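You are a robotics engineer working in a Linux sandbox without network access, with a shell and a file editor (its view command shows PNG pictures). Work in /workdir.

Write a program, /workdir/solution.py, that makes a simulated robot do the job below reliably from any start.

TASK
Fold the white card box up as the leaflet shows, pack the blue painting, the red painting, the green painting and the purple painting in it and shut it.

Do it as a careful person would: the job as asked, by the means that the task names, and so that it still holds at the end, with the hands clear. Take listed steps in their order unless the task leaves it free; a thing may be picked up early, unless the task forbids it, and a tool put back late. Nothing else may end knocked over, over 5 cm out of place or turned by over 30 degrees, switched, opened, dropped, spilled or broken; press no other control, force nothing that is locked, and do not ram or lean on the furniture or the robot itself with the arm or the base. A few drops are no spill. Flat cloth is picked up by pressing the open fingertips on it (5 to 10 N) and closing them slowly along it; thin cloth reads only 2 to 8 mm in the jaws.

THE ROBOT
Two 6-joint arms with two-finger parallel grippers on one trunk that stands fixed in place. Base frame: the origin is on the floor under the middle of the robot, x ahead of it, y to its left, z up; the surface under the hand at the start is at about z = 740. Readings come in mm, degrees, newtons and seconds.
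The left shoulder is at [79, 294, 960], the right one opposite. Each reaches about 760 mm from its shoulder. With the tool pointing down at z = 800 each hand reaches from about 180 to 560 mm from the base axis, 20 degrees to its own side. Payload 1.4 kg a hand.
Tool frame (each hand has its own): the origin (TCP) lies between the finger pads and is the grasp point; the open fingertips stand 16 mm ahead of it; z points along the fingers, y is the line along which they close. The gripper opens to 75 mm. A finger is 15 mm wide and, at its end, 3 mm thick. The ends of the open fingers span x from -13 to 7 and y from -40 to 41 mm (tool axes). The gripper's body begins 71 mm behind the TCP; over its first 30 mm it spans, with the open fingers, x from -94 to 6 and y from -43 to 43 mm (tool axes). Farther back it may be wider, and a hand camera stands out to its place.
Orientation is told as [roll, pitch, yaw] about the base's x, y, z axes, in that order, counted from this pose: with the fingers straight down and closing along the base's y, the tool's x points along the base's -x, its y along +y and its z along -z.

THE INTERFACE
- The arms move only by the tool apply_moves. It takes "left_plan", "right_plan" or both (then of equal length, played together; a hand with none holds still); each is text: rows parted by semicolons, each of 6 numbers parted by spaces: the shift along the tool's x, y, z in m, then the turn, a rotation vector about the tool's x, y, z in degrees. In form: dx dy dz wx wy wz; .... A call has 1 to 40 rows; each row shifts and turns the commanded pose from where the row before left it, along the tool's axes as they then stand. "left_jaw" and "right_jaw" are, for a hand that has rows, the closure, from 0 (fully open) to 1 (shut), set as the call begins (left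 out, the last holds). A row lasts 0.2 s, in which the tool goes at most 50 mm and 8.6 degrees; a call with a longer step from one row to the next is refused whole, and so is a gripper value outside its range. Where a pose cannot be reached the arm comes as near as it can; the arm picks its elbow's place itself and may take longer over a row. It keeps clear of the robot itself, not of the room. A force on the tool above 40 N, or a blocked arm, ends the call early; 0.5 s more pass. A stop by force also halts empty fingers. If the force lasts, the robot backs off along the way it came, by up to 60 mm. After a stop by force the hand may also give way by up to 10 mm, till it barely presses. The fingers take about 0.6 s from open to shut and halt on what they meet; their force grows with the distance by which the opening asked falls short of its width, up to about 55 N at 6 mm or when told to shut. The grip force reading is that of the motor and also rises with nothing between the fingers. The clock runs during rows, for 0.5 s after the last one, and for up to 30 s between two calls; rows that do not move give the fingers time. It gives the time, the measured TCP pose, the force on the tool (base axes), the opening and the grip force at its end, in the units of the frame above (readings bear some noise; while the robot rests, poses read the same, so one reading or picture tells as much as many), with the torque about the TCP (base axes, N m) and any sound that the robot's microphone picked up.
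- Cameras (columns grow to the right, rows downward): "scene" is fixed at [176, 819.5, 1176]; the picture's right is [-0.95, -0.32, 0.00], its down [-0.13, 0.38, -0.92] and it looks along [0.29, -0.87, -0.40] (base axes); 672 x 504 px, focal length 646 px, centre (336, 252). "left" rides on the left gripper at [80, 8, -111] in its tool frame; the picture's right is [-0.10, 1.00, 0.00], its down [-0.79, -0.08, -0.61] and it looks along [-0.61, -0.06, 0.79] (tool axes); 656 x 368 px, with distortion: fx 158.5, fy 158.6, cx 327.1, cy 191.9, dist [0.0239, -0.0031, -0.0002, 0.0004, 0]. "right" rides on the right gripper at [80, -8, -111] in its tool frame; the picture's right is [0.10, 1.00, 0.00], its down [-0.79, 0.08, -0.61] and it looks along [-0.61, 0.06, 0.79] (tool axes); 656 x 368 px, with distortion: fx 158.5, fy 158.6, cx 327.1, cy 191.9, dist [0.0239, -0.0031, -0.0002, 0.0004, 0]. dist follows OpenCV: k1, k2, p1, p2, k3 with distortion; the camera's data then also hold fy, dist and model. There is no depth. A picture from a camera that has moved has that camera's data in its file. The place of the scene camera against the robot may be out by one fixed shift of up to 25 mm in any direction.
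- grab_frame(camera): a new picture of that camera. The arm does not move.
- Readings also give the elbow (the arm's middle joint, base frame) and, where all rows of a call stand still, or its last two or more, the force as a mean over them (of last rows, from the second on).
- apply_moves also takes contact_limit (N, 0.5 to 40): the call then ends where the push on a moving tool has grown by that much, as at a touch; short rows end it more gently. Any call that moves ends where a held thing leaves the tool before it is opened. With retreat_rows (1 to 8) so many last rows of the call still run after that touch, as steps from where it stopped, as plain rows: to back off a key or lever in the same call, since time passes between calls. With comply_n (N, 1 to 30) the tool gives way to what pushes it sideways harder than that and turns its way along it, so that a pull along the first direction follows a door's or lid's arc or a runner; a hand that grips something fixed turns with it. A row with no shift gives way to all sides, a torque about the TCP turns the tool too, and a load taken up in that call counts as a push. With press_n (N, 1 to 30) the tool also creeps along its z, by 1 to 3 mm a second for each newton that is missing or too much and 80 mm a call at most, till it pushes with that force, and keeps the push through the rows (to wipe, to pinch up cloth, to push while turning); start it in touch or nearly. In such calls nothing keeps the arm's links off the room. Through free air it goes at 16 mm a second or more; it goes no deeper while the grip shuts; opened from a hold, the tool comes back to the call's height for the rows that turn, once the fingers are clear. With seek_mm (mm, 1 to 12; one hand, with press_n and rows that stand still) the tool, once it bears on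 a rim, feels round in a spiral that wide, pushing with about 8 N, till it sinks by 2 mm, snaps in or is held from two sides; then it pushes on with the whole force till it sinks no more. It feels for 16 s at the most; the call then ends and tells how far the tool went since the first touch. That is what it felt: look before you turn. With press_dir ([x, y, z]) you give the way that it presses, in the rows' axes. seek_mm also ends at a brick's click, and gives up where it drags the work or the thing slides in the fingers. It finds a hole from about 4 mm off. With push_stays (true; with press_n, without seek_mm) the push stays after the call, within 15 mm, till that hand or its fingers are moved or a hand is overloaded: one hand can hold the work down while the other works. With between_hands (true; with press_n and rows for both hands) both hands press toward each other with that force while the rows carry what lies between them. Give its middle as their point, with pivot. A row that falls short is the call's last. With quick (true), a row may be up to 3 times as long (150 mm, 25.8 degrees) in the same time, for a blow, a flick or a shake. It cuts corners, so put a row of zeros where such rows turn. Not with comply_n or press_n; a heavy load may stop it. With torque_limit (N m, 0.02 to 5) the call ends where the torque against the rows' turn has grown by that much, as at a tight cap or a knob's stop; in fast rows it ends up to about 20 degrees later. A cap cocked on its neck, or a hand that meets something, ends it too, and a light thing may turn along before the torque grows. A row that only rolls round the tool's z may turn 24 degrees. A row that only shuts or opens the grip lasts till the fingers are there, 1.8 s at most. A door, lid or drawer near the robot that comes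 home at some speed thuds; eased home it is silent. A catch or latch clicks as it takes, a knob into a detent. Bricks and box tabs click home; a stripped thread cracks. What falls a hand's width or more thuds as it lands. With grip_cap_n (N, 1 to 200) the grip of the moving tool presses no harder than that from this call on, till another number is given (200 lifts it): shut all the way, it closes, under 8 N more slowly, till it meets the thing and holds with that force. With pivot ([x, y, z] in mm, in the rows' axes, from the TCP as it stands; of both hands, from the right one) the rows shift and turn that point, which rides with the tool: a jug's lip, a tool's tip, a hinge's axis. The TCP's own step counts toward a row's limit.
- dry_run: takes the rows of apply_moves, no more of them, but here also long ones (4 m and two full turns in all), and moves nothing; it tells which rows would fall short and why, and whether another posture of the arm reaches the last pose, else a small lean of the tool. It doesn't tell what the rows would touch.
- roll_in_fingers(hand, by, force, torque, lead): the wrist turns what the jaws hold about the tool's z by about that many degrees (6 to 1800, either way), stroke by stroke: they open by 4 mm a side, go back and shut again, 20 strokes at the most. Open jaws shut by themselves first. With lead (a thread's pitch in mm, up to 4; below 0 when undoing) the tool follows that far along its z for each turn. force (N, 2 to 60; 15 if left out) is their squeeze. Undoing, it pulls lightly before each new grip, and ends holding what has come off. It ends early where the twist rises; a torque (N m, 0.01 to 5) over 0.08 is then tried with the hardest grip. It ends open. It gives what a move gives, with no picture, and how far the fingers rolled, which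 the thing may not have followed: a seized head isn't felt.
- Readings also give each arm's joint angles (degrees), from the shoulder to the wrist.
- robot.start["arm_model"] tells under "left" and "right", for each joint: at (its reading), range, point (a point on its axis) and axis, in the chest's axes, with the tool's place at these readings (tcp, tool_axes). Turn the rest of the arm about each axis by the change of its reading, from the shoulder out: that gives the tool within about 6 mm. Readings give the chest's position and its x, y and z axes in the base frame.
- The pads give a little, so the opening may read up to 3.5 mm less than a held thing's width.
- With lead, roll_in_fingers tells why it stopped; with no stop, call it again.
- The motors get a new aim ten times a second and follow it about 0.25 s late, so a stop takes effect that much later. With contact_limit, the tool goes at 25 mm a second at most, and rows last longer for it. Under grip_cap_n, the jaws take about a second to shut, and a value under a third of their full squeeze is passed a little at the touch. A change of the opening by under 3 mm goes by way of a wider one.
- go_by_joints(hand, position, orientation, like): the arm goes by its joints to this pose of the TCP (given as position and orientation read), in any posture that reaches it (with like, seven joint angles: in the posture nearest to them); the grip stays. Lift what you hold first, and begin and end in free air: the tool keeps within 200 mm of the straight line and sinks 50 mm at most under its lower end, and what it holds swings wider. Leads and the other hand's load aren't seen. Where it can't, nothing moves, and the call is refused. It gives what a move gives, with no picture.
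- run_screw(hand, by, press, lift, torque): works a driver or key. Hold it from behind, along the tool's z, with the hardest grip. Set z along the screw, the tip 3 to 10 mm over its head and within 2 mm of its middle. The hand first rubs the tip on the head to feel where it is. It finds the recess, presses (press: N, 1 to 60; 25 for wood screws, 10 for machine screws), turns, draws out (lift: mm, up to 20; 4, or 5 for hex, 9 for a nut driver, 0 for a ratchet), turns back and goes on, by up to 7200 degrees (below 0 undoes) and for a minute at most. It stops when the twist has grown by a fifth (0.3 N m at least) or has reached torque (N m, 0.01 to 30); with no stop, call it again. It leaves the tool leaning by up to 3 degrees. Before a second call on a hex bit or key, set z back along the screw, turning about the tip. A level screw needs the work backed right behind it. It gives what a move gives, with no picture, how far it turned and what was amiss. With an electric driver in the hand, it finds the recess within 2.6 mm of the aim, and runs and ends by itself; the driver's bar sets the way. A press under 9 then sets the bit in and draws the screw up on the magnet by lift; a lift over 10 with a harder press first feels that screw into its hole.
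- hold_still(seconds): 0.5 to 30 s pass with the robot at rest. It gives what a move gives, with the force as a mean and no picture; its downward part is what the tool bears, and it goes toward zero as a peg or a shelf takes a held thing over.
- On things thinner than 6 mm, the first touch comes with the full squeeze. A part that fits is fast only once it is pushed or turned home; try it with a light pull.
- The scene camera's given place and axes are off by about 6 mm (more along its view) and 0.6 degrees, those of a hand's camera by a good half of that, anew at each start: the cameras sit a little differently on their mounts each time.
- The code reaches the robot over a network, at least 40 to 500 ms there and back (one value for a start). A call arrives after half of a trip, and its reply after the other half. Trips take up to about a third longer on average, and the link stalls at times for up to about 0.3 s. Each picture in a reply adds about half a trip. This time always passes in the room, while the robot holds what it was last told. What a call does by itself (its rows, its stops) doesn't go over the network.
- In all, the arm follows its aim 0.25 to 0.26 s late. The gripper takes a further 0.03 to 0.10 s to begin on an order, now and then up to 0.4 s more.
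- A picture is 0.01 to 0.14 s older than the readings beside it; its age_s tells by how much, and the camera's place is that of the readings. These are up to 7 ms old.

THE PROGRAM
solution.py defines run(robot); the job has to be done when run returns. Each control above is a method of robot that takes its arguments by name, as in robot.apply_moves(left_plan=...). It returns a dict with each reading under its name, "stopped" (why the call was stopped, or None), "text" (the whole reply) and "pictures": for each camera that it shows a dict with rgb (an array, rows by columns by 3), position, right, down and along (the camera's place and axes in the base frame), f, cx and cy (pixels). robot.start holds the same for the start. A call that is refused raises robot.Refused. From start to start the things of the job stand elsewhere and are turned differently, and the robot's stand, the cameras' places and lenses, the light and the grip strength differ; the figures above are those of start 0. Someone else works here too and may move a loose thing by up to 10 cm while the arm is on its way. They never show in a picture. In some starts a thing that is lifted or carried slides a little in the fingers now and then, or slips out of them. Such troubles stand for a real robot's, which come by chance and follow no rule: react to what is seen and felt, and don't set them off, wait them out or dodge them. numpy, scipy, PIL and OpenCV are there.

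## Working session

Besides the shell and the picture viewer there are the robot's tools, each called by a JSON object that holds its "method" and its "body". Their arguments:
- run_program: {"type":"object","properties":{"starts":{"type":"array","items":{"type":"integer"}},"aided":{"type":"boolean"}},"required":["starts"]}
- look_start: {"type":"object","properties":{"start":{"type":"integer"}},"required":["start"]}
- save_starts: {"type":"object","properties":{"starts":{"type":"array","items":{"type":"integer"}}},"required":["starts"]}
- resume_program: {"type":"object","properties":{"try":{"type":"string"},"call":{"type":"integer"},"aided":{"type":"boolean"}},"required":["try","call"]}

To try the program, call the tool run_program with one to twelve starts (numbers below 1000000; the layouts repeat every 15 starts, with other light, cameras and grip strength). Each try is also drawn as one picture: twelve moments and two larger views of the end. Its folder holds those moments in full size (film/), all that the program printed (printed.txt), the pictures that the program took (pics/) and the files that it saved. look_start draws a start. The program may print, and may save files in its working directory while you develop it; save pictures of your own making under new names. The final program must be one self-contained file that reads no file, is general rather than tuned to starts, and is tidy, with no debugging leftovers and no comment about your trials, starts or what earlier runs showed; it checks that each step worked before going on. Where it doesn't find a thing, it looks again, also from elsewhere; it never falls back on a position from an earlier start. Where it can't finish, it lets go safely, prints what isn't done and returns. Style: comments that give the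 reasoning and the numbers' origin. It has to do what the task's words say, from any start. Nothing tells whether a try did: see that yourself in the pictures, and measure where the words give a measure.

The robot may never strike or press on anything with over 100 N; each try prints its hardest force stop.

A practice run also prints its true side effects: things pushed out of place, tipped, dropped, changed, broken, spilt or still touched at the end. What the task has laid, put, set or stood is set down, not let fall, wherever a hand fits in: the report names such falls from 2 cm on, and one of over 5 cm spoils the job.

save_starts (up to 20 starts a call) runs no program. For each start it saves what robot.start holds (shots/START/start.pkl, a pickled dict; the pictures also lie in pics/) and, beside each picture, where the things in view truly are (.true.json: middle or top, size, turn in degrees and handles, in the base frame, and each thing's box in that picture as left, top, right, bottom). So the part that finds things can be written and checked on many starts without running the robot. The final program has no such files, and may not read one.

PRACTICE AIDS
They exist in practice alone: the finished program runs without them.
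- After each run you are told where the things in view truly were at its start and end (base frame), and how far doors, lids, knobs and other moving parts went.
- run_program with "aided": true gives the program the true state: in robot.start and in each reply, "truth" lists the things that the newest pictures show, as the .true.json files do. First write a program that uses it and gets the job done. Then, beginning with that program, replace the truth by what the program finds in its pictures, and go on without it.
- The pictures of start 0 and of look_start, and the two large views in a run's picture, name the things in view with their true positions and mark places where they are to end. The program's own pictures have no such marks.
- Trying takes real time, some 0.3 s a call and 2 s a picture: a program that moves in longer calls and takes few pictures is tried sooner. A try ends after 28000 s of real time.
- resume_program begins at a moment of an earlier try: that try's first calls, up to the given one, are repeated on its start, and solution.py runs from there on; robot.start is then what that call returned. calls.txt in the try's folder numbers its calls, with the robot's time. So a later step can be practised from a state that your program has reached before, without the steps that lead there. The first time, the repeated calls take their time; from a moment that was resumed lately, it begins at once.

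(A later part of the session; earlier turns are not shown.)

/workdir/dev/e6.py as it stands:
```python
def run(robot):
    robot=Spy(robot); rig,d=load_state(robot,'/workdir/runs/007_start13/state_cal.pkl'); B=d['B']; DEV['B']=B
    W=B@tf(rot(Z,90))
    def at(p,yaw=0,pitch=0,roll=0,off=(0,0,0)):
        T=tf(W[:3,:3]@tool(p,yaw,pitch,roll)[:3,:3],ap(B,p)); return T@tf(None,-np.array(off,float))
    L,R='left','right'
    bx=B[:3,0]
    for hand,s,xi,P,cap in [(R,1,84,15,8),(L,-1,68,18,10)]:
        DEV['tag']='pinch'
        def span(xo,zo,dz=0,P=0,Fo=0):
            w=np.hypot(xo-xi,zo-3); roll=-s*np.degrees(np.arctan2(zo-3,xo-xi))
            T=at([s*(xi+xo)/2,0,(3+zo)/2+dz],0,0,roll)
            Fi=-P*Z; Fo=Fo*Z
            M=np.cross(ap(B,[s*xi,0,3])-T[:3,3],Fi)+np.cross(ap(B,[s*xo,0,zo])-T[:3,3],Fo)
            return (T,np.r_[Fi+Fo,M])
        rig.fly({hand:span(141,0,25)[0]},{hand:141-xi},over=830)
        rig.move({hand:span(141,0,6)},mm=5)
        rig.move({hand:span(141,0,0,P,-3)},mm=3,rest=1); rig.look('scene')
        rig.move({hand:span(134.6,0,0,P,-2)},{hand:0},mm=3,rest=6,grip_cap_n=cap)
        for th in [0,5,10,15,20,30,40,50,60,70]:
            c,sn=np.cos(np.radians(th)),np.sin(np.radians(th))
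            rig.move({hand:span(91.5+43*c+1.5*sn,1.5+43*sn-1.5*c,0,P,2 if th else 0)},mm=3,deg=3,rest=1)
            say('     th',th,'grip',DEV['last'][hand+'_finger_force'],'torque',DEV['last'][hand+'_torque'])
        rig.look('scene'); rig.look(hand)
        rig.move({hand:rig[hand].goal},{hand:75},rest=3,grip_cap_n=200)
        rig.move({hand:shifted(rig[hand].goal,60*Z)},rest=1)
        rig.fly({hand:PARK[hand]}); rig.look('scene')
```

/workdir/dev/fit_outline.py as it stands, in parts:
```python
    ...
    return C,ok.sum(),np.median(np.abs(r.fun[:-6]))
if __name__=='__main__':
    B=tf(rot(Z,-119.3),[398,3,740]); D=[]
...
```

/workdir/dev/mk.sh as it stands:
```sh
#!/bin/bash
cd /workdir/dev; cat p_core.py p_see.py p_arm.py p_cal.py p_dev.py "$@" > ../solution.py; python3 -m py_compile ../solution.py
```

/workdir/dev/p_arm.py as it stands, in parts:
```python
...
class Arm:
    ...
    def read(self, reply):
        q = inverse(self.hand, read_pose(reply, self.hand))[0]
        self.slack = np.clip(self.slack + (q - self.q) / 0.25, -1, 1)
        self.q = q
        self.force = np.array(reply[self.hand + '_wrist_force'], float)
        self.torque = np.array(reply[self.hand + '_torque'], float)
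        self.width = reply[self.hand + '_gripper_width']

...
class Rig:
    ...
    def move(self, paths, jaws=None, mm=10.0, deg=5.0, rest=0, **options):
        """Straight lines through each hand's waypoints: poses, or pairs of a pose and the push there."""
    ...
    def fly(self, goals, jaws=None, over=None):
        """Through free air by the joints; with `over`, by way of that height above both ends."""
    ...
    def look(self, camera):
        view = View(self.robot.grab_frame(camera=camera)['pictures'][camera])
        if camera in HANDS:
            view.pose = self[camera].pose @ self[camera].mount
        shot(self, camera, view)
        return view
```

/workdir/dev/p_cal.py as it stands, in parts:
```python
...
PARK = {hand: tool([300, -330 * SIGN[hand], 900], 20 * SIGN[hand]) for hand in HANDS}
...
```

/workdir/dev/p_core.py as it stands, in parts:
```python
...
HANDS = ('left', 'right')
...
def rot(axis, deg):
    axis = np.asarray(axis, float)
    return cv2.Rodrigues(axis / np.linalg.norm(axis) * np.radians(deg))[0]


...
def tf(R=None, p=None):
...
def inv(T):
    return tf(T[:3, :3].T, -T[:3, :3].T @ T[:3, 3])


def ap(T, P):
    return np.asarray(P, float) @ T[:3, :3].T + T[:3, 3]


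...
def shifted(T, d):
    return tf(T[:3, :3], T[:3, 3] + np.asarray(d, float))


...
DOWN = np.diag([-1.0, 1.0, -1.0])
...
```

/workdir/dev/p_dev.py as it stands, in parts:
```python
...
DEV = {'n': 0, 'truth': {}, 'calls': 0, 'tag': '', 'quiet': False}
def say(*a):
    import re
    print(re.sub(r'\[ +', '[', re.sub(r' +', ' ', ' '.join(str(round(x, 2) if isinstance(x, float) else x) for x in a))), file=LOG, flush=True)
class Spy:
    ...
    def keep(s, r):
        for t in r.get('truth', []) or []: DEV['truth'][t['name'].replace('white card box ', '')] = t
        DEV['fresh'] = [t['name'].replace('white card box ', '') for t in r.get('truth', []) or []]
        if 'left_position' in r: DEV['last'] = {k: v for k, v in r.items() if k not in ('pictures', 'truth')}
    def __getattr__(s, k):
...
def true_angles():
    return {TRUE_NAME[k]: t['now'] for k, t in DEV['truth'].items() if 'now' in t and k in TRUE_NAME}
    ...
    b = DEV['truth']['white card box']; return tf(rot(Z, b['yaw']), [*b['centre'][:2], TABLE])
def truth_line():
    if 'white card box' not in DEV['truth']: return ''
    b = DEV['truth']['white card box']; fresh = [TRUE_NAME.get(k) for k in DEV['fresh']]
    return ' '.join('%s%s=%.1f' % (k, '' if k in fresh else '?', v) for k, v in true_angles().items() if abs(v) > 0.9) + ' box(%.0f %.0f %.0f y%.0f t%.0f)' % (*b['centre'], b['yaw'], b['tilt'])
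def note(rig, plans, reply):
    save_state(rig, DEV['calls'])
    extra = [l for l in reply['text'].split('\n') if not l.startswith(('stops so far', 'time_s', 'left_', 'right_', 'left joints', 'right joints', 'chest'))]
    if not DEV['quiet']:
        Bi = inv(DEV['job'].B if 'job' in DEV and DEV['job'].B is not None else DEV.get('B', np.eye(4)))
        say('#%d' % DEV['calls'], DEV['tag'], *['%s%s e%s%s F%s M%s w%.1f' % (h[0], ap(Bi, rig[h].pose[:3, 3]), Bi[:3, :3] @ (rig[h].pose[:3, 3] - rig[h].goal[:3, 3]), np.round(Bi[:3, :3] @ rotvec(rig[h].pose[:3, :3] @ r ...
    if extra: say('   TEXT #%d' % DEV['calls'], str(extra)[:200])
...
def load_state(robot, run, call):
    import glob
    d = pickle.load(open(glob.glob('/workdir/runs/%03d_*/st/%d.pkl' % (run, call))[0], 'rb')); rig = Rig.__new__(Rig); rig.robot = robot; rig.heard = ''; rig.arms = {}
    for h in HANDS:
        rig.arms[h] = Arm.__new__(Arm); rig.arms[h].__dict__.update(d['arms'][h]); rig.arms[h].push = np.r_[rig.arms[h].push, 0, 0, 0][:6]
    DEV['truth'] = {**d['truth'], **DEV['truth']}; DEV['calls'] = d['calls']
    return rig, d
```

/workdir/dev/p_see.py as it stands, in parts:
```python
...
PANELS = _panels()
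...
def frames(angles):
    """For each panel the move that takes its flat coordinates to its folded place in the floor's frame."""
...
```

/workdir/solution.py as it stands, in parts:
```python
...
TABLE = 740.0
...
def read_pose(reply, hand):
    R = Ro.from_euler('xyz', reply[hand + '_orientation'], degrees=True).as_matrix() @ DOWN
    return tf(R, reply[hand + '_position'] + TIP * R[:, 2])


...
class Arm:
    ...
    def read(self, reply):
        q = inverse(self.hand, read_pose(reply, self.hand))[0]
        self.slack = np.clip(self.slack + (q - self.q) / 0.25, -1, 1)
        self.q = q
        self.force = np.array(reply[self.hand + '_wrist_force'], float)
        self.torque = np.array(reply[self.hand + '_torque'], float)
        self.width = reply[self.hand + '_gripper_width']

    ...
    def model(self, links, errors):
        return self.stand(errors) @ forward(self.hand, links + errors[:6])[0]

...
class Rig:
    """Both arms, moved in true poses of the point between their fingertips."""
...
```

```bash
cd /workdir/dev
cat > e12.py <<'EOF'

def run(robot):
    robot=Spy(robot); rig,d=load_state(robot,12,36); B=DEV['B']=d['B']
    W=B@tf(rot(Z,90))
    def at(p,yaw=0,pitch=0,roll=0,off=(0,0,0)):
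        T=tf(W[:3,:3]@rot(Z,yaw)@rot(X,roll)@rot(Y,-pitch)@DOWN,ap(B,p)); return T@tf(None,-np.array(off,float))
    L,R='left','right'
    bx,by=B[:3,0],B[:3,1]
    H=at([-20,0,3],0,0,-20)
    A=lambda n:true_angles()[n]
    DEV['quiet']=True
    S=lambda y,z,roll=6:at([113,y,z],90,0,-roll,(0,20,0))
    N=5
    def way(th,r=56,roll=6):
        c,s=np.cos(np.radians(th)),np.sin(np.radians(th))
        return S(-65.7-r*c-1.5*s,.3+r*s+1.5-1.5*c,roll),c,s
    rig.fly({R:S(-128,30)},over=830)
    for top in [14,22,30,40,60]:
        rig.move({R:[S(-130,30),S(-128,6)]},mm=8)
        rig.move({R:(S(-128,.3),-2*Z)},mm=3,rest=1)
        th0=A('earR')
        z=max(0.3,56*np.sin(np.radians(th0))-4)
        rig.move({R:(S(-65.7-56*np.cos(np.radians(th0)),z),-(2 if z<1 else 0)*Z+(3 if z<1 else 1)*by)},mm=3,rest=1)
        path=[]
        for th in np.linspace(th0,top,6)[1:]:
            T,c,s=way(th); T=shifted(T,-Z*(0 if z<1 else 4))
            path.append((T,N*(c*by-s*Z)*(1 if z<1 else .3)+min(th/14,1.8)*(c*Z+s*by)))
        rig.move({R:path},mm=3,rest=2); peak=A('earR'); F=B[:3,:3].T@rig[R].force
        rig.move({R:[way(top/2)[0],S(-135,5)]},mm=4,rest=1); rig.look('scene')
        say('ear peak',peak,'F',F,'after',A('earR'))
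    for top,wait in [(75,0),(90,0),(90,10),(110,0),(130,0),(150,0)]:
        th0=A('earR')-8
        path=[]
        for th in np.linspace(th0,top,8):
            T,c,s=way(th,46)
            if th<90: T=S(-65.7-56*c-1.5*s-1,46*s)
            path.append((T,np.clip((th-th0-8)/14,0,2)*(c*Z+s*by)*(th>90)+np.clip((th-th0-8)/14,0,2)*by*(th<=90)))
        rig.move({R:path},mm=4,rest=2)
        if wait: robot.hold_still(seconds=wait)
        peak=A('earR'); F=B[:3,:3].T@rig[R].force
        rig.move({R:[p[0] for p in path[::-1]]},mm=5,rest=1); a=A('earR'); rig.look('scene'); robot.hold_still(seconds=10)
        say('ear peak',peak,'F',F,'after',a,A('earR'),'wait',wait)
    rig.move({R:shifted(rig[R].goal,60*Z)})
    DEV['quiet']=False
    S=lambda x,z,roll=4:at([x,20,z],0,0,roll,(0,-20,0))
    rig.fly({R:S(145,70)},over=850)
    def way(th,roll=4):
        c,s=np.cos(np.radians(th)),np.sin(np.radians(th)); F=min(.31*th,7.5)
        return S(91.5+43*c+1.5*s,.3+43*s+1.5-1.5*c,roll),c,s,F
    rig.move({R:[S(141,20),S(141,6)]},mm=8)
    rig.move({R:(S(141,.3),-2*Z)},mm=3,rest=1)
    rig.move({R:(S(134.6,.3),-2*Z-3*bx)},mm=3,rest=1)
    rig.move({R:[(S(134.6,.3),-2*Z-8*bx),(way(5)[0],1.5*Z-8*bx)]},mm=3,rest=1)
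    rig.move({R:[(S(136,3),-1*bx),S(140,3),(S(140,.3),-3*Z)]},mm=2,rest=1)
    rig.move({R:(S(134.6,.3),-3*Z-3*bx)},mm=3,rest=1)
    rig.move({R:(S(134.6,.3),-2*Z-12*bx),L:(H,-25*Z+6*bx)},mm=3,rest=1)
    for th in [5,10,14,18,22,26,30,35,40,45]:
        T,c,s,F=way(th)
        Hh=12; V=(F-Hh*s)/c+2
        rig.move({R:(T,-Hh*bx+V*Z)},mm=3,rest=1)
        if th>10 and A('sideR')<3: break
    rig.move({R:S(150,30)},mm=5,rest=1)
    rig.move({R:S(150,70,0),L:shifted(H,3*Z)},mm=8,rest=1); rig.move({L:shifted(H,70*Z)})
    rig.fly({R:PARK[R]}); rig.look('scene')
EOF
./mk.sh e12.py
```

```text
(no output)
```

{"method": "resume_program", "body": {"try": "012_start13", "call": 36, "aided": true}}

```text
start 13: the program ran to its end; ended at 295 s after 73 calls; force stops 0; side effects: none; picture: runs/015_start13/film.png
truly, at the start (base frame, mm): white card box middle [405.0, -11.0, 741.0], turned -105.0 degrees; blue painting middle [413.0, 195.0, 748.0], turned -118.0 degrees; white card box inside top [407.0, -11.0, 743.0], turned -105.0 degrees; red painting middle [397.0, -276.0, 748.0], turned 41.0 degrees; green painting middle [638.0, 208.0, 748.0], turned 61.0 degrees; purple painting middle [588.0, -276.0, 748.0], turned 140.0 degrees; white card box left front ear middle [345.0, 122.0, 741.0], turned to -0.0 degrees (shut 90.0, open 0.0); white card box wall top middle [294.0, 19.0, 741.0], turned to -0.0 degrees (shut 90.0, open 0.0); white card box inner wall middle [270.0, 25.0, 741.0], turned to 0.0 degrees (shut 90.0, open 0.0); white card box front wall middle [318.0, 12.0, 741.0], turned to -0.0 degrees (shut 90.0, open 0.0); white card box left side middle [435.0, 98.0, 741.0], turned to 0.0 degrees (shut 90.0, open 0.0); white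 card box right front ear middle [287.0, -96.0, 741.0], turned to -0.0 degrees (shut 90.0, open 0.0); white card box right side middle [376.0, -120.0, 741.0], turned to 0.0 degrees (shut 90.0, open 0.0); white card box left back ear middle [522.0, 75.0, 741.0], turned to 0.0 degrees (shut 90.0, open 0.0); white card box right back ear middle [463.0, -143.0, 741.0], turned to 0.0 degrees (shut 90.0, open 0.0); white card box back wall middle [493.0, -34.0, 741.0], turned to -0.0 degrees (shut 90.0, open 0.0)
truly, at the end (base frame, mm): white card box middle [406.0, -11.0, 741.0], turned -105.0 degrees; blue painting middle [413.0, 195.0, 748.0], turned -118.0 degrees; white card box inside top [407.0, -11.0, 743.0], turned -105.0 degrees; red painting middle [397.0, -276.0, 748.0], turned 41.0 degrees; green painting middle [638.0, 208.0, 748.0], turned 61.0 degrees; purple painting middle [588.0, -276.0, 748.0], turned 140.0 degrees; white card box left side middle [434.0, 99.0, 742.0], turned to 0.1 degrees (shut 90.0, open 0.0); white card box back wall middle [494.0, -34.0, 742.0], turned to 0.1 degrees (shut 90.0, open 0.0); white card box front wall middle [318.0, 12.0, 742.0], turned to 0.0 degrees (shut 90.0, open 0.0); white card box wall top middle [294.0, 18.0, 742.0], turned to -0.0 degrees (shut 90.0, open 0.0); white card box left back ear middle [521.0, 76.0, 742.0], turned to 0.1 degrees (shut 90.0, open 0.0); white card box left front ear middle [344.0, 122.0, 742.0], turned to 0.0 degrees (shut 90.0, open 0.0); white card box right side middle [377.0, -120.0, 742.0], turned to 0.6 degrees (shut 90.0, open 0.0); white card box right front ear middle [310.0, -102.0, 769.0], turned to 81.3 degrees (shut 90.0, open 0.0); white card box inner wall middle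 [270.0, 25.0, 742.0], turned to -0.0 degrees (shut 90.0, open 0.0); white card box right back ear middle [464.0, -143.0, 742.0], turned to 0.1 degrees (shut 90.0, open 0.0)
truly, parts that move: white card box left front ear turns from 90 (shut) to 0 (open) degrees: -0 at the start, -0 to -0 on the way, 0 at the end; white card box wall top turns from 90 (shut) to 0 (open) degrees: -0 at the start, -0 to -0 on the way, -0 at the end; white card box inner wall turns from 90 (shut) to 0 (open) degrees: 0 at the start, 0 to 0 on the way, -0 at the end; white card box front wall turns from 90 (shut) to 0 (open) degrees: -0 at the start, -0 to -0 on the way, 0 at the end; white card box left side turns from 90 (shut) to 0 (open) degrees: 0 at the start, 0 to 0.1 on the way, 0.1 at the end; white card box right front ear turns from 90 (shut) to 0 (open) degrees: -0 at the start, -0 to 151.5 on the way, 81.3 at the end; white card box right side turns from 90 (shut) to 0 (open) degrees: 0 at the start, 0 to 13.5 on the way, 0.6 at the end; white card box left back ear turns from 90 (shut) to 0 (open) degrees: 0 at the start, 0 to 0.1 on the way, 0.1 at the end
```

```bash
cd /workdir; grep -v survey $(ls -d runs/* | tail -1)/log.txt | sed 's/box(.*//' | cut -c1-200
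```

```text
ear peak 13.1 F [-0.7 -4.4 0.2] after -0.0
ear peak 22.0 F [0.4 -4.4 0.1] after 6.6
ear peak 51.4 F [0.5 -1.4 -0.2] after 13.3
ear peak 66.4 F [-0.1 0.4 -0.2] after 14.1
ear peak 78.5 F [-0.4 -1.7 -0.5] after 13.0
ear peak 80.3 F [0.5 -1.3 -0.3] after 19.8 18.6 wait 0
ear peak 98.6 F [2.3 -1.1 0.9] after 28.7 28.0 wait 0
ear peak 99.1 F [1.5 -1.8 0.1] after 51.1 49.1 wait 10
ear peak 115.0 F [0.5 -1.9 -0.5] after 62.1 62.1 wait 0
ear peak 133.1 F [0.9 -1.7 1. ] after 70.9 70.9 wait 0
ear peak 151.5 F [0.6 -1.4 0.8] after 81.3 81.3 wait 0
#94 r[126. 20.8 74.3] e[1.6 1.4 2.4][0 0 0] F[-1 -1 1] M[2 -1 -1] w40.0 earR=81.3 
#95 r[123.4 20.9 8. ] e[1.1 -0. 0.6][0 0 0] F[-1 0 0] M[0 2 5] w40.0 earR=81.3 
#96 r[124.6 19.1 1.8] e[3.7 -0.6 0.1][0 -1 0] F[1 0 4] M[-4 3 -3] w40.0 earR=81.3 
#97 r[113.9 20.4 1.3] e[-1.2 0.5 -0.2][0 1 0] F[4 -1 2] M[0 -8 -1] w40.3 earR=81.3 
#98 r[114. 19.7 4.7] e[-0.7 -0.2 -0.3][0 0 0] F[7 1 -3] M[2 -12 2] w40.9 earR=81.3 sideR=5.0 
#99 r[120.9 16.9 1.4] e[2.5 -2. -0.9][-1 0 0] F[-2 1 7] M[3 -2 1] w40.0 earR=81.3 
#100 r[113.8 18.8 2. ] e[-2.6 -2.2 0.5][-1 1 0] F[3 0 3] M[-3 -11 1] w40.3 earR=81.3 
#101 r[114.5 15.9 1.4] e[-0.4 -3.7 0.1][-1 0 0] F[12 0 0] M[-3 -25 7] w41.2 l[-19.3 -4.8 1.6] e[1. -5. -1.2][0 0 -1] F[-6 0 26] M[5 6 -5] w0.0 earR=81.3 
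#102 r[114.3 15.8 6.6] e[-0.3 -4.2 1.2][-1 0 0] F[12 0 -2] M[0 -16 1] w41.2 earR=81.3 sideR=8.2 
#103 r[113.5 15.8 10.2] e[-0.8 -4. 1.1][-1 0 0] F[12 -1 -2] M[0 -21 1] w41.2 earR=81.3 sideR=13.5 
#104 r[34.3 35.9 47.9] e[-79.5 16.2 35.8][4 17 2] F[-1 1 -1] M[0 -3 2] w40.0 earR=81.3 
#105 r[130.4 18.5 31.6] e[2. -0.4 0. ][0 0 0] F[0 1 -1] M[2 4 -5] w40.0 earR=81.3 
#106 r[132.8 21.7 68.3] e[1.3 0.9 -1.5][0 0 0] F[0 0 -1] M[2 3 1] w40.0 l[-19.6 -0.2 6. ] e[-1.2 0.9 0.7][0 0 0] F[0 0 -1] M[4 -1 1] w0.0 earR=81.3 
#107 l[-20.6 -0.2 71.8] e[-0.6 -0.1 -1.1][0 0 0] F[0 0 -1] M[4 3 1] w0.0 earR=81.3 
#108 r[338. -17.8 162.1] e[1.6 3.5 1.9][1 0 0] F[0 3 0] M[-1 0 -1] w40.0 earR=81.3 
#109 look scene earR=81.3 
```

```bash
cd /workdir/dev
cat > p_fold.py <<'EOF'


# ---------------------------------------------------------------- folding

def unit(deg):
    return np.array([np.cos(np.radians(deg)), 0.0, np.sin(np.radians(deg))])


def other(hand):
    return HANDS[1 - HANDS.index(hand)]


class Station:
    """A hand at work across a crease. Its frame has x outward over the flat panel, y along the crease and z up."""

    def __init__(self, arm, frame, gap, flip, pitch=0.0):
        self.arm, self.frame, self.gap, self.flip, self.pitch = arm, frame, gap, flip, pitch

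    def pose(self, p, lean=0.0, finger=1.0):
        """The outer (1) or inner (-1) fingertip at p, the fingers pointing inward by `lean` degrees."""
        R = rot(Y, lean) @ rot(Z, 90 + 180 * self.flip) @ rot(Y, -self.pitch) @ DOWN
        corner = 6.0 * np.clip(self.pitch / 5, -1, 1)
        return self.frame @ tf(R, p - R @ [corner, (1 if self.flip else -1) * finger * self.gap / 2, 0])

    def tip(self, finger=1.0):
        corner = 6.0 * np.clip(self.pitch / 5, -1, 1)
        return ap(inv(self.frame) @ self.arm.pose, [corner, (1 if self.flip else -1) * finger * self.gap / 2, 0])

    def at(self, p, lean=0.0, push=(0, 0, 0), finger=1.0):
        T = self.pose(np.asarray(p, float), lean, finger)
        force = self.frame[:3, :3] @ push
        return T, np.r_[force, np.cross(ap(self.frame, p) - T[:3, 3], force)]


class Job:
    def __init__(self, rig, B):
        self.rig, self.B, self.angles = rig, B, {}
        self.held = None

    def crease(self, name, along=0.0):
        parent, point, axis = PANELS[name][:3]
        flat = tf(np.array([np.cross(axis, Z), -axis, Z]).T, np.array([*point, 0]) + np.abs(axis) * along)
        return self.B @ frames(self.angles)[parent] @ flat

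    def hold(self, station, p, lean, force=24.0):
        hand = station.arm.hand
        self.rig.move({hand: [station.at(p + 20 * Z, lean), station.at(p + 3 * Z, lean)]}, mm=7)
        self.rig.move({hand: [station.at(p, lean, -2 * Z), station.at(p, lean, -force * Z)]}, mm=3)
        self.held = (hand, *station.at(p, lean, -force * Z))

    def work(self, hand, path, **options):
        """Moves one hand while the other leans against half of its sideways push."""
        path = path if isinstance(path, list) else [path]
        holder, T, push = self.held
        return self.rig.move({hand: path, holder: [(T, push - np.r_[0.5 * w[1][:2], 0, 0, 0, 0]) for w in path]}, **options)

    def let_go(self):
        holder, T, push = self.held
        self.rig.move({holder: [(T, 0.1 * push), shifted(T, 8 * Z)]}, mm=4)
        self.rig.move({holder: shifted(T, 70 * Z)}, mm=15)
        self.held = None

    def crack(self, s, length, strength, squeeze=15.5, goal=20.5):
        hand = s.arm.hand
        self.rig.move({hand: [s.at([length + 6, 0, 20], 5), s.at([length + 6, 0, 5], 5)]}, mm=7)
        self.rig.move({hand: s.at([length + 6, 0, 0], 5, -2 * Z)}, mm=3)
        self.work(hand, s.at([length, 0, 0], 5, -2.5 * Z - 3 * X), mm=3, rest=1)
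        self.work(hand, s.at([length, 0, 0], 5, -2 * Z - squeeze * X), mm=3)
        low, extra, angle = s.tip()[2], 0.0, 0.0
        for _ in range(14):
            aim = min(angle + 6, goal + 2)
            lift = (strength * min(aim / 15, 1) - squeeze * unit(aim)[2]) / unit(aim)[0]
            self.work(hand, s.at(length * unit(aim) + low * Z, 5, (lift + extra) * Z - squeeze * X), mm=3, rest=1)
            if s.tip()[0] < length - 15:
                break
            angle = np.degrees(np.arcsin((s.tip()[2] - low) / length))
            if angle > goal:
                self.work(hand, [s.at(length * unit(10), 5, -5 * X), s.at(length * unit(7) + 1 * X, 5)], mm=3)
                break
            extra = np.clip(extra + 0.15 * (aim - angle), -3, 5)
        self.work(hand, s.at([length + 7, 0, 8], 5), mm=5)
        return angle

    def follow(self, s, steps, force, most, slack=4.0):
        """Takes the fingertip through (place, lean, direction of the push), pushing as hard as it takes."""
        for p, lean, way in steps:
            for _ in range(5):
                self.work(s.arm.hand, s.at(p, lean, force * way), mm=3.5, deg=4, rest=1)
                lag = (p - s.tip()) @ way
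                force = np.clip(force + 0.2 * lag, 0, most)
                if lag < slack or force == most:
                    break
        return force

    def scoop(self, s, length, strength):
        hand = s.arm.hand
        self.rig.move({hand: s.at([length + 7, 0, 5], 18)}, mm=4)
        self.rig.move({hand: s.at([length + 7, 0, 1], 18, -1.5 * Z)}, mm=3)
        self.work(hand, s.at([length - 1, 0, 1], 18, -1.5 * Z - 2.5 * X), mm=3, rest=1)
        steps = [(length * unit(a) - [0.6, 0, d], lean, -unit(-e)) for a, d, lean, e in
                 [(12, 2.5, 18, 10), (20, 2.5, 18, 8), (28, 2.5, 15, 3), (36, 3.5, 10, -2), (45, 5, 5, -5), (55, 7, 3, -5)]]
        return self.follow(s, steps, 1.7 * strength, 16)

    def flatten(self, s, length, force, end=168):
        r = length - 9
        steps = [([length * unit(a)[0] + 1.5, 0, r * unit(a)[2]], 3, -X) for a in (68, 80)]
        steps += [(r * unit(a) + 1.5 * Z - 1.5 * unit(a + 90), 8, unit(a + 90)) for a in np.linspace(92, end, 7)]
        steps = [(np.array(p), lean, way) for p, lean, way in steps]
        force = self.follow(s, steps, force, 25, 3)
        say('flatten force', force)
        back = steps[-2::-1]
        self.work(s.arm.hand, [s.at(p, lean, way * 0.5 * force * max(0, 1 - k / 5)) for k, (p, lean, way) in enumerate(back)], mm=4)
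        self.rig.move({s.arm.hand: s.at(back[-1][0] + 45 * Z)}, mm=10)
EOF
cat > e13.py <<'EOF'

def run(robot):
    robot=Spy(robot); rig,d=load_state(robot,12,31); job=DEV['job']=Job(rig,d['B'])
    for hand,name in (('right','sideR'),('left','sideL')):
        F=job.crease(name)
        s=Station(rig[hand],F,30,hand=='left'); h=Station(rig[other(hand)],F,0,hand=='left')
        p=np.array([-130,0,3.])
        DEV['tag']='go'
        rig.fly({hand:s.pose(np.array([50,0,30.]),5),other(hand):h.pose(p+30*Z,-22)},{hand:30,other(hand):0},over=830)
        job.hold(h,p,-22); rig.look('scene')
        DEV['tag']='crack'; say('crack',job.crack(s,43.1,4.8))
        DEV['tag']='scoop'; f=job.scoop(s,43.1,4.8)
        DEV['tag']='flat'; job.flatten(s,43.1,f)
        job.let_go(); rig.look('scene')
EOF
python3 - <<'EOF'
s=open('/workdir/dev/p_dev.py').read()
s=s.replace("for h in plans], truth_line())","for h in plans if not (DEV.get('job') and DEV['job'].held and DEV['job'].held[0] == h and len(plans) > 1)], truth_line())")
s=s.replace("""+ ' box(%.0f %.0f %.0f y%.0f t%.0f)' % (*b['centre'], b['yaw'], b['tilt'])""","""+ changed(' box(%.0f %.0f %.0f y%.0f t%.0f)' % (*b['centre'], b['yaw'], b['tilt']))""")
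s=s.replace("def truth_line():","def changed(text):\n    same = DEV.get('boxtext') == text; DEV['boxtext'] = text\n    return '' if same else text\ndef truth_line():")
s=s.replace("for k, v in true_angles().items() if abs(v) > 0.9)","for k, v in true_angles().items() if moved(k, v))")
s=s.replace("def changed(text):","def moved(k, v):\n    seen = DEV.setdefault('shown', {})\n    if abs(seen.get(k, 0) - v) < 0.9: return False\n    seen[k] = v; return True\ndef changed(text):")
open('/workdir/dev/p_dev.py','w').write(s)
EOF
sed -i 's/p_cal.py p_dev.py/p_cal.py p_fold.py p_dev.py/' mk.sh; ./mk.sh e13.py
cat > lg.sh <<'EOF'
#!/bin/bash
# lg.sh [from-call] [to-call] : tail of the newest log
f=$(ls -d /workdir/runs/* | tail -1); [ -n "$RUN" ] && f=$(ls -d /workdir/runs/$RUN* | tail -1)
awk -v a=${1:-0} -v b=${2:-99999} '/^#/{n=substr($1,2)+0} n>=a&&n<=b' $f/log.txt | grep -v '^survey' | sed 's/\[0 0 0\] F/ F/' | cut -c1-${W:-190}; tail -5 $f/printed.txt
EOF
chmod +x lg.sh
```

```text
(no output)
```

{"method": "resume_program", "body": {"try": "012_start13", "call": 31, "aided": true}}

```text
start 13: the program crashed; ended at 60 s after 1 calls; force stops 0; side effects: none; picture: runs/016_start13/film.png
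truly, at the start (base frame, mm): white card box middle [405.0, -11.0, 741.0], turned -105.0 degrees; blue painting middle [413.0, 195.0, 748.0], turned -118.0 degrees; white card box inside top [407.0, -11.0, 743.0], turned -105.0 degrees; red painting middle [397.0, -276.0, 748.0], turned 41.0 degrees; green painting middle [638.0, 208.0, 748.0], turned 61.0 degrees; purple painting middle [588.0, -276.0, 748.0], turned 140.0 degrees; white card box left front ear middle [345.0, 122.0, 741.0], turned to -0.0 degrees (shut 90.0, open 0.0); white card box wall top middle [294.0, 19.0, 741.0], turned to -0.0 degrees (shut 90.0, open 0.0); white card box inner wall middle [270.0, 25.0, 741.0], turned to 0.0 degrees (shut 90.0, open 0.0); white card box front wall middle [318.0, 12.0, 741.0], turned to -0.0 degrees (shut 90.0, open 0.0); white card box left side middle [435.0, 98.0, 741.0], turned to 0.0 degrees (shut 90.0, open 0.0); white card box right front ear middle [287.0, -96.0, 741.0], turned to -0.0 degrees (shut 90.0, open 0.0); white card box right side middle [376.0, -120.0, 741.0], turned to 0.0 degrees (shut 90.0, open 0.0); white card box left back ear middle [522.0, 75.0, 741.0], turned to 0.0 degrees (shut 90.0, open 0.0); white card box right back ear middle [463.0, -143.0, 741.0], turned to 0.0 degrees (shut 90.0, open 0.0); white card box back wall middle [493.0, -34.0, 741.0], turned to -0.0 degrees (shut 90.0, open 0.0)
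truly, at the end (base frame, mm): white card box middle [405.0, -11.0, 741.0], turned -105.0 degrees; blue painting middle [413.0, 195.0, 748.0], turned -118.0 degrees; white card box inside top [407.0, -11.0, 743.0], turned -105.0 degrees; red painting middle [397.0, -276.0, 748.0], turned 41.0 degrees; green painting middle [638.0, 208.0, 748.0], turned 61.0 degrees; purple painting middle [588.0, -276.0, 748.0], turned 140.0 degrees; white card box right side middle [376.0, -120.0, 741.0], turned to 0.0 degrees (shut 90.0, open 0.0); white card box front wall middle [318.0, 12.0, 741.0], turned to -0.0 degrees (shut 90.0, open 0.0); white card box right back ear middle [463.0, -143.0, 741.0], turned to 0.0 degrees (shut 90.0, open 0.0); white card box wall top middle [294.0, 19.0, 741.0], turned to -0.0 degrees (shut 90.0, open 0.0); white card box left side middle [435.0, 98.0, 741.0], turned to 0.0 degrees (shut 90.0, open 0.0); white card box back wall middle [493.0, -34.0, 741.0], turned to -0.0 degrees (shut 90.0, open 0.0); white card box inner wall middle [270.0, 25.0, 741.0], turned to 0.0 degrees (shut 90.0, open 0.0); white card box left front ear middle [345.0, 122.0, 741.0], turned to -0.0 degrees (shut 90.0, open 0.0); white card box right front ear middle [287.0, -96.0, 741.0], turned to -0.0 degrees (shut 90.0, open 0.0); white card box left back ear middle [522.0, 75.0, 741.0], turned to 0.0 degrees (shut 90.0, open 0.0)
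truly, parts that move: white card box left front ear turns from 90 (shut) to 0 (open) degrees: -0 at the start, -0 to -0 on the way, -0 at the end; white card box wall top turns from 90 (shut) to 0 (open) degrees: -0 at the start, -0 to -0 on the way, -0 at the end; white card box inner wall turns from 90 (shut) to 0 (open) degrees: 0 at the start, 0 to 0 on the way, 0 at the end; white card box front wall turns from 90 (shut) to 0 (open) degrees: -0 at the start, -0 to -0 on the way, -0 at the end; white card box left side turns from 90 (shut) to 0 (open) degrees: 0 at the start, 0 to 0 on the way, 0 at the end; white card box right front ear turns from 90 (shut) to 0 (open) degrees: -0 at the start, -0 to -0 on the way, -0 at the end; white card box right side turns from 90 (shut) to 0 (open) degrees: 0 at the start, 0 to 0 on the way, 0 at the end; white card box left back ear turns from 90 (shut) to 0 (open) degrees: 0 at the start, 0 to 0 on the way, 0 at the end
Traceback (most recent call last):
  File "solution.py", line 879, in run
    job.hold(h,p,-22); rig.look('scene')
    ~~~~~~~~^^^^^^^^^
  File "solution.py", line 739, in hold
    self.rig.move({hand: [station.at(p + 20 * Z, lean), station.at(p + 3 * Z, lean)]}, mm=7)
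    ~~~~~~~~~~~~~^^^^^^^^^^^^^^^^^^^^^^^^^^^^^^^^^^^^^^^^^^^^^^^^^^^^^^^^^^^^^^^^^^^^^^^^^^^
  File "solution.py", line 544, in move
    n = int(np.ceil(max(max(np.linalg.norm(there[h][0][:3, 3] - here[h][0][:3, 3]) / mm, 1e-6,
                    ~~~^^^^^^^^^^^^^^^^^^^^^^^^^^^^^^^^^^^^^^^^^^^^^^^^^^^^^^^^^^^^^^^^^^^^^^^
  File "solution.py", line 545, in <genexpr>
    np.linalg.norm(rotvec(here[h][0][:3, :3].T @ there[h][0][:3, :3])) / deg,
                   ~~~~~~^^^^^^^^^^^^^^^^^^^^^^^^^^^^^^^^^^^^^^^^^^^^
  File "solution.py", line 17, in rotvec
    return np.degrees(Ro.from_matrix(R).as_rotvec())
                      ~~~~~~~~~~~~~~^^^
  File "scipy/spatial/transform/_rotation.pyx", line 1143, in scipy.spatial.transform._rotation.Rotation.from_matrix
ValueError: Non-positive determinant (left-handed or null coordinate frame) in rotation matrix 0: [[ 0.6  0.8 -0.1]
 [ 0.8 -0.6  0. ]
 [ 0.1  0.1  1. ]].
```

```bash
/workdir/dev/lg.sh | sed 's/ M\[[^]]*\]//g; s/ w[0-9.]*//g'
```

```text
 REACH right [31.3 51. 76. 58.6 92.1 132.2] -15.45
#32 go r[119.4 33.6 128.5] e[105.3 -9.4 100.5][-4 1 38] F[4 1 1] l[-15.9 -29.5 114.4] e[-156.2 39.3 110.3][-15 -8 -27] F[-5 -3 -2] box(405 -11 741 y-105 
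 TEXT #32 ['left hand out of reach, approached as far as the arm can: row 18 (row 18: the armould meet the other arm; short by 26.0 mm and 4.0 degrees)', 'right hand out of reach, approach
                      ~~~~~~~~~~~~~~^^^
  File "scipy/spatial/transform/_rotation.pyx", line 1143, in scipy.spatial.transform._rotation.Rotation.from_matrix
ValueError: Non-positive determinant (left-handed or null coordinate frame) in rotation matrix 0: [[ 0.6  0.8 -0.1]
 [ 0.8 -0.6  0. ]
 [ 0.1  0.1  1. ]].
```

```bash
cd /workdir/dev; sed -i 's/np.array(\[np.cross(axis, Z), -axis, Z\]).T/np.array([np.cross(Z, axis), -axis, Z]).T/' p_fold.py
cat >> p_dev.py <<'EOF'
def hand_cloud(w):
    P = []
    for d in (0, 8, 16, 24, 32, 40, 48, 55, 70, 87):
        back = -6 - d if d <= 40 else max(-95, -46 - (d - 40) * 3.3)
        for x in np.linspace(back, 6, 2 + int(-back / 12)):
            for y in (w / 2, w / 2 + min(3 + .3 * d, 21)): P += [(x, y, -d), (x, -y, -d)]
    for d in (87, 102, 117):
        for x in np.linspace(-94, 6, 8):
            for y in np.linspace(-43, 43, 7): P.append((x, y, -d))
    for d in (130, 150, 170, 190, 210):
        for a in np.radians(np.arange(0, 360, 30)): P.append((-44 + 35 * np.cos(a), 35 * np.sin(a), -d))
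    for x in (20, 40, 60, 82, 105):
        for y in (-28, 0, 28) if x > 50 else (-12, 12):
            for d in (108, 148) if x > 50 else (130, 145): P.append((x, y, -d))
    return np.array(P, float)
def clearance(rig, qs):
    from scipy.spatial import cKDTree
    C = [ap(rig[h].model(qs[h], rig[h].errors), hand_cloud(rig[h].width)) for h in HANDS]
    return cKDTree(C[0]).query(C[1])[0].min(), min(c[c[:, 2] > -1e9][-200:, 2].min() for c in C) - TABLE
_play = Rig.play
def play(self, plans, jaws=None, **o):
    n = max(len(p) for p in plans.values())
    gaps = [clearance(self, {h: plans[h][min(i, len(plans[h]) - 1)][0] if h in plans else self[h].aim for h in HANDS}) for i in range(0, n, 2)]
    g = np.min(gaps, 0)
    if g[0] < 18 or g[1] < 12: say('   CLOSE hands %.0f body-table %.0f' % tuple(g), DEV['tag'])
    return _play(self, plans, jaws, **o)
Rig.play = play
EOF
cat > mock.py <<'EOF'
# offline: runs solution.py against a robot that lands exactly on its aim; prints warnings only
import os,sys,pickle,gc,numpy as np
os.makedirs('/tmp/mock',exist_ok=True); os.chdir('/tmp/mock')
G={'__name__':'sol'}; exec(compile(open('/workdir/solution.py').read(),'solution.py','exec'),G)
class M:
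    Refused=RuntimeError
    start=pickle.load(open('/workdir/shots/%s/start.pkl'%(sys.argv[1] if len(sys.argv)>1 else 13),'rb'))
    w={'left':75,'right':75}
    def rep(s):
        rig=G['DEV']['job'].rig; r={'text':'','stopped':None,'pictures':s.start['pictures']}
        for h in G['HANDS']:
            T=G['forward'](h,rig[h].aim)[0]
            r[h+'_position']=T[:3,3]-G['TIP']*T[:3,2]; r[h+'_orientation']=G['Ro'].from_matrix(T[:3,:3]@G['DOWN']).as_euler('xyz',degrees=True)
            r[h+'_wrist_force']=-rig[h].push[:3]; r[h+'_torque']=[0,0,0]; r[h+'_gripper_width']=s.w[h]; r[h+'_finger_force']=0
        return r
    def apply_moves(s,**k):
        for h in s.w:
            if h+'_jaw' in k: s.w[h]=75*(1-k[h+'_jaw'])
        return s.rep()
    def grab_frame(s,camera): return s.rep()
    def hold_still(s,seconds): return s.rep()
G['DEV']['mock']=True
try: G['run'](M())
finally:
    L=open('log.txt').read().split('\n'); print(len(L),'lines'); last=''
    for i,l in enumerate(L):
        if 'REACH' in l or 'CLOSE' in l: print(l[:110],'|',L[i+1][:40])
EOF
./mk.sh e13.py; python3 mock.py 2>&1 | tail -30
```

```text
149 lines
```

```bash
cd /workdir; ls; ls dev; wc -l dev/*.py; cat dev/e13.py
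```

```text
__pycache__
dev
pics
runs
shots
solution.py
start0
e1.py
e10.py
e11.py
e12.py
e13.py
e2.py
e3.py
e4.py
e5.py
e6.py
e7.py
e8.py
e9.py
fit_outline.py
kin.py
lg.sh
lib.py
mk.sh
mock.py
ortho.py
p_arm.py
p_cal.py
p_core.py
p_dev.py
p_devmove.py
p_fold.py
p_see.py
sheet.py
   22 dev/e1.py
   32 dev/e10.py
   39 dev/e11.py
   64 dev/e12.py
   14 dev/e13.py
   22 dev/e2.py
   21 dev/e3.py
   36 dev/e4.py
   26 dev/e5.py
   28 dev/e6.py
   31 dev/e7.py
   47 dev/e8.py
   42 dev/e9.py
   77 dev/fit_outline.py
   38 dev/kin.py
    8 dev/lib.py
   27 dev/mock.py
   22 dev/ortho.py
  210 dev/p_arm.py
   93 dev/p_cal.py
  117 dev/p_core.py
   91 dev/p_dev.py
   49 dev/p_devmove.py
  113 dev/p_fold.py
  272 dev/p_see.py
   12 dev/sheet.py
 1553 total

def run(robot):
    robot=Spy(robot); rig,d=load_state(robot,12,31); job=DEV['job']=Job(rig,d['B'])
    for hand,name in (('right','sideR'),('left','sideL')):
        F=job.crease(name)
        s=Station(rig[hand],F,30,hand=='left'); h=Station(rig[other(hand)],F,0,hand=='left')
        p=np.array([-130,0,3.])
        DEV['tag']='go'
        rig.fly({hand:s.pose(np.array([50,0,30.]),5),other(hand):h.pose(p+30*Z,-22)},{hand:30,other(hand):0},over=830)
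        job.hold(h,p,-22); rig.look('scene')
        DEV['tag']='crack'; say('crack',job.crack(s,43.1,4.8))
        DEV['tag']='scoop'; f=job.scoop(s,43.1,4.8)
        DEV['tag']='flat'; job.flatten(s,43.1,f)
        job.let_go(); rig.look('scene')
```

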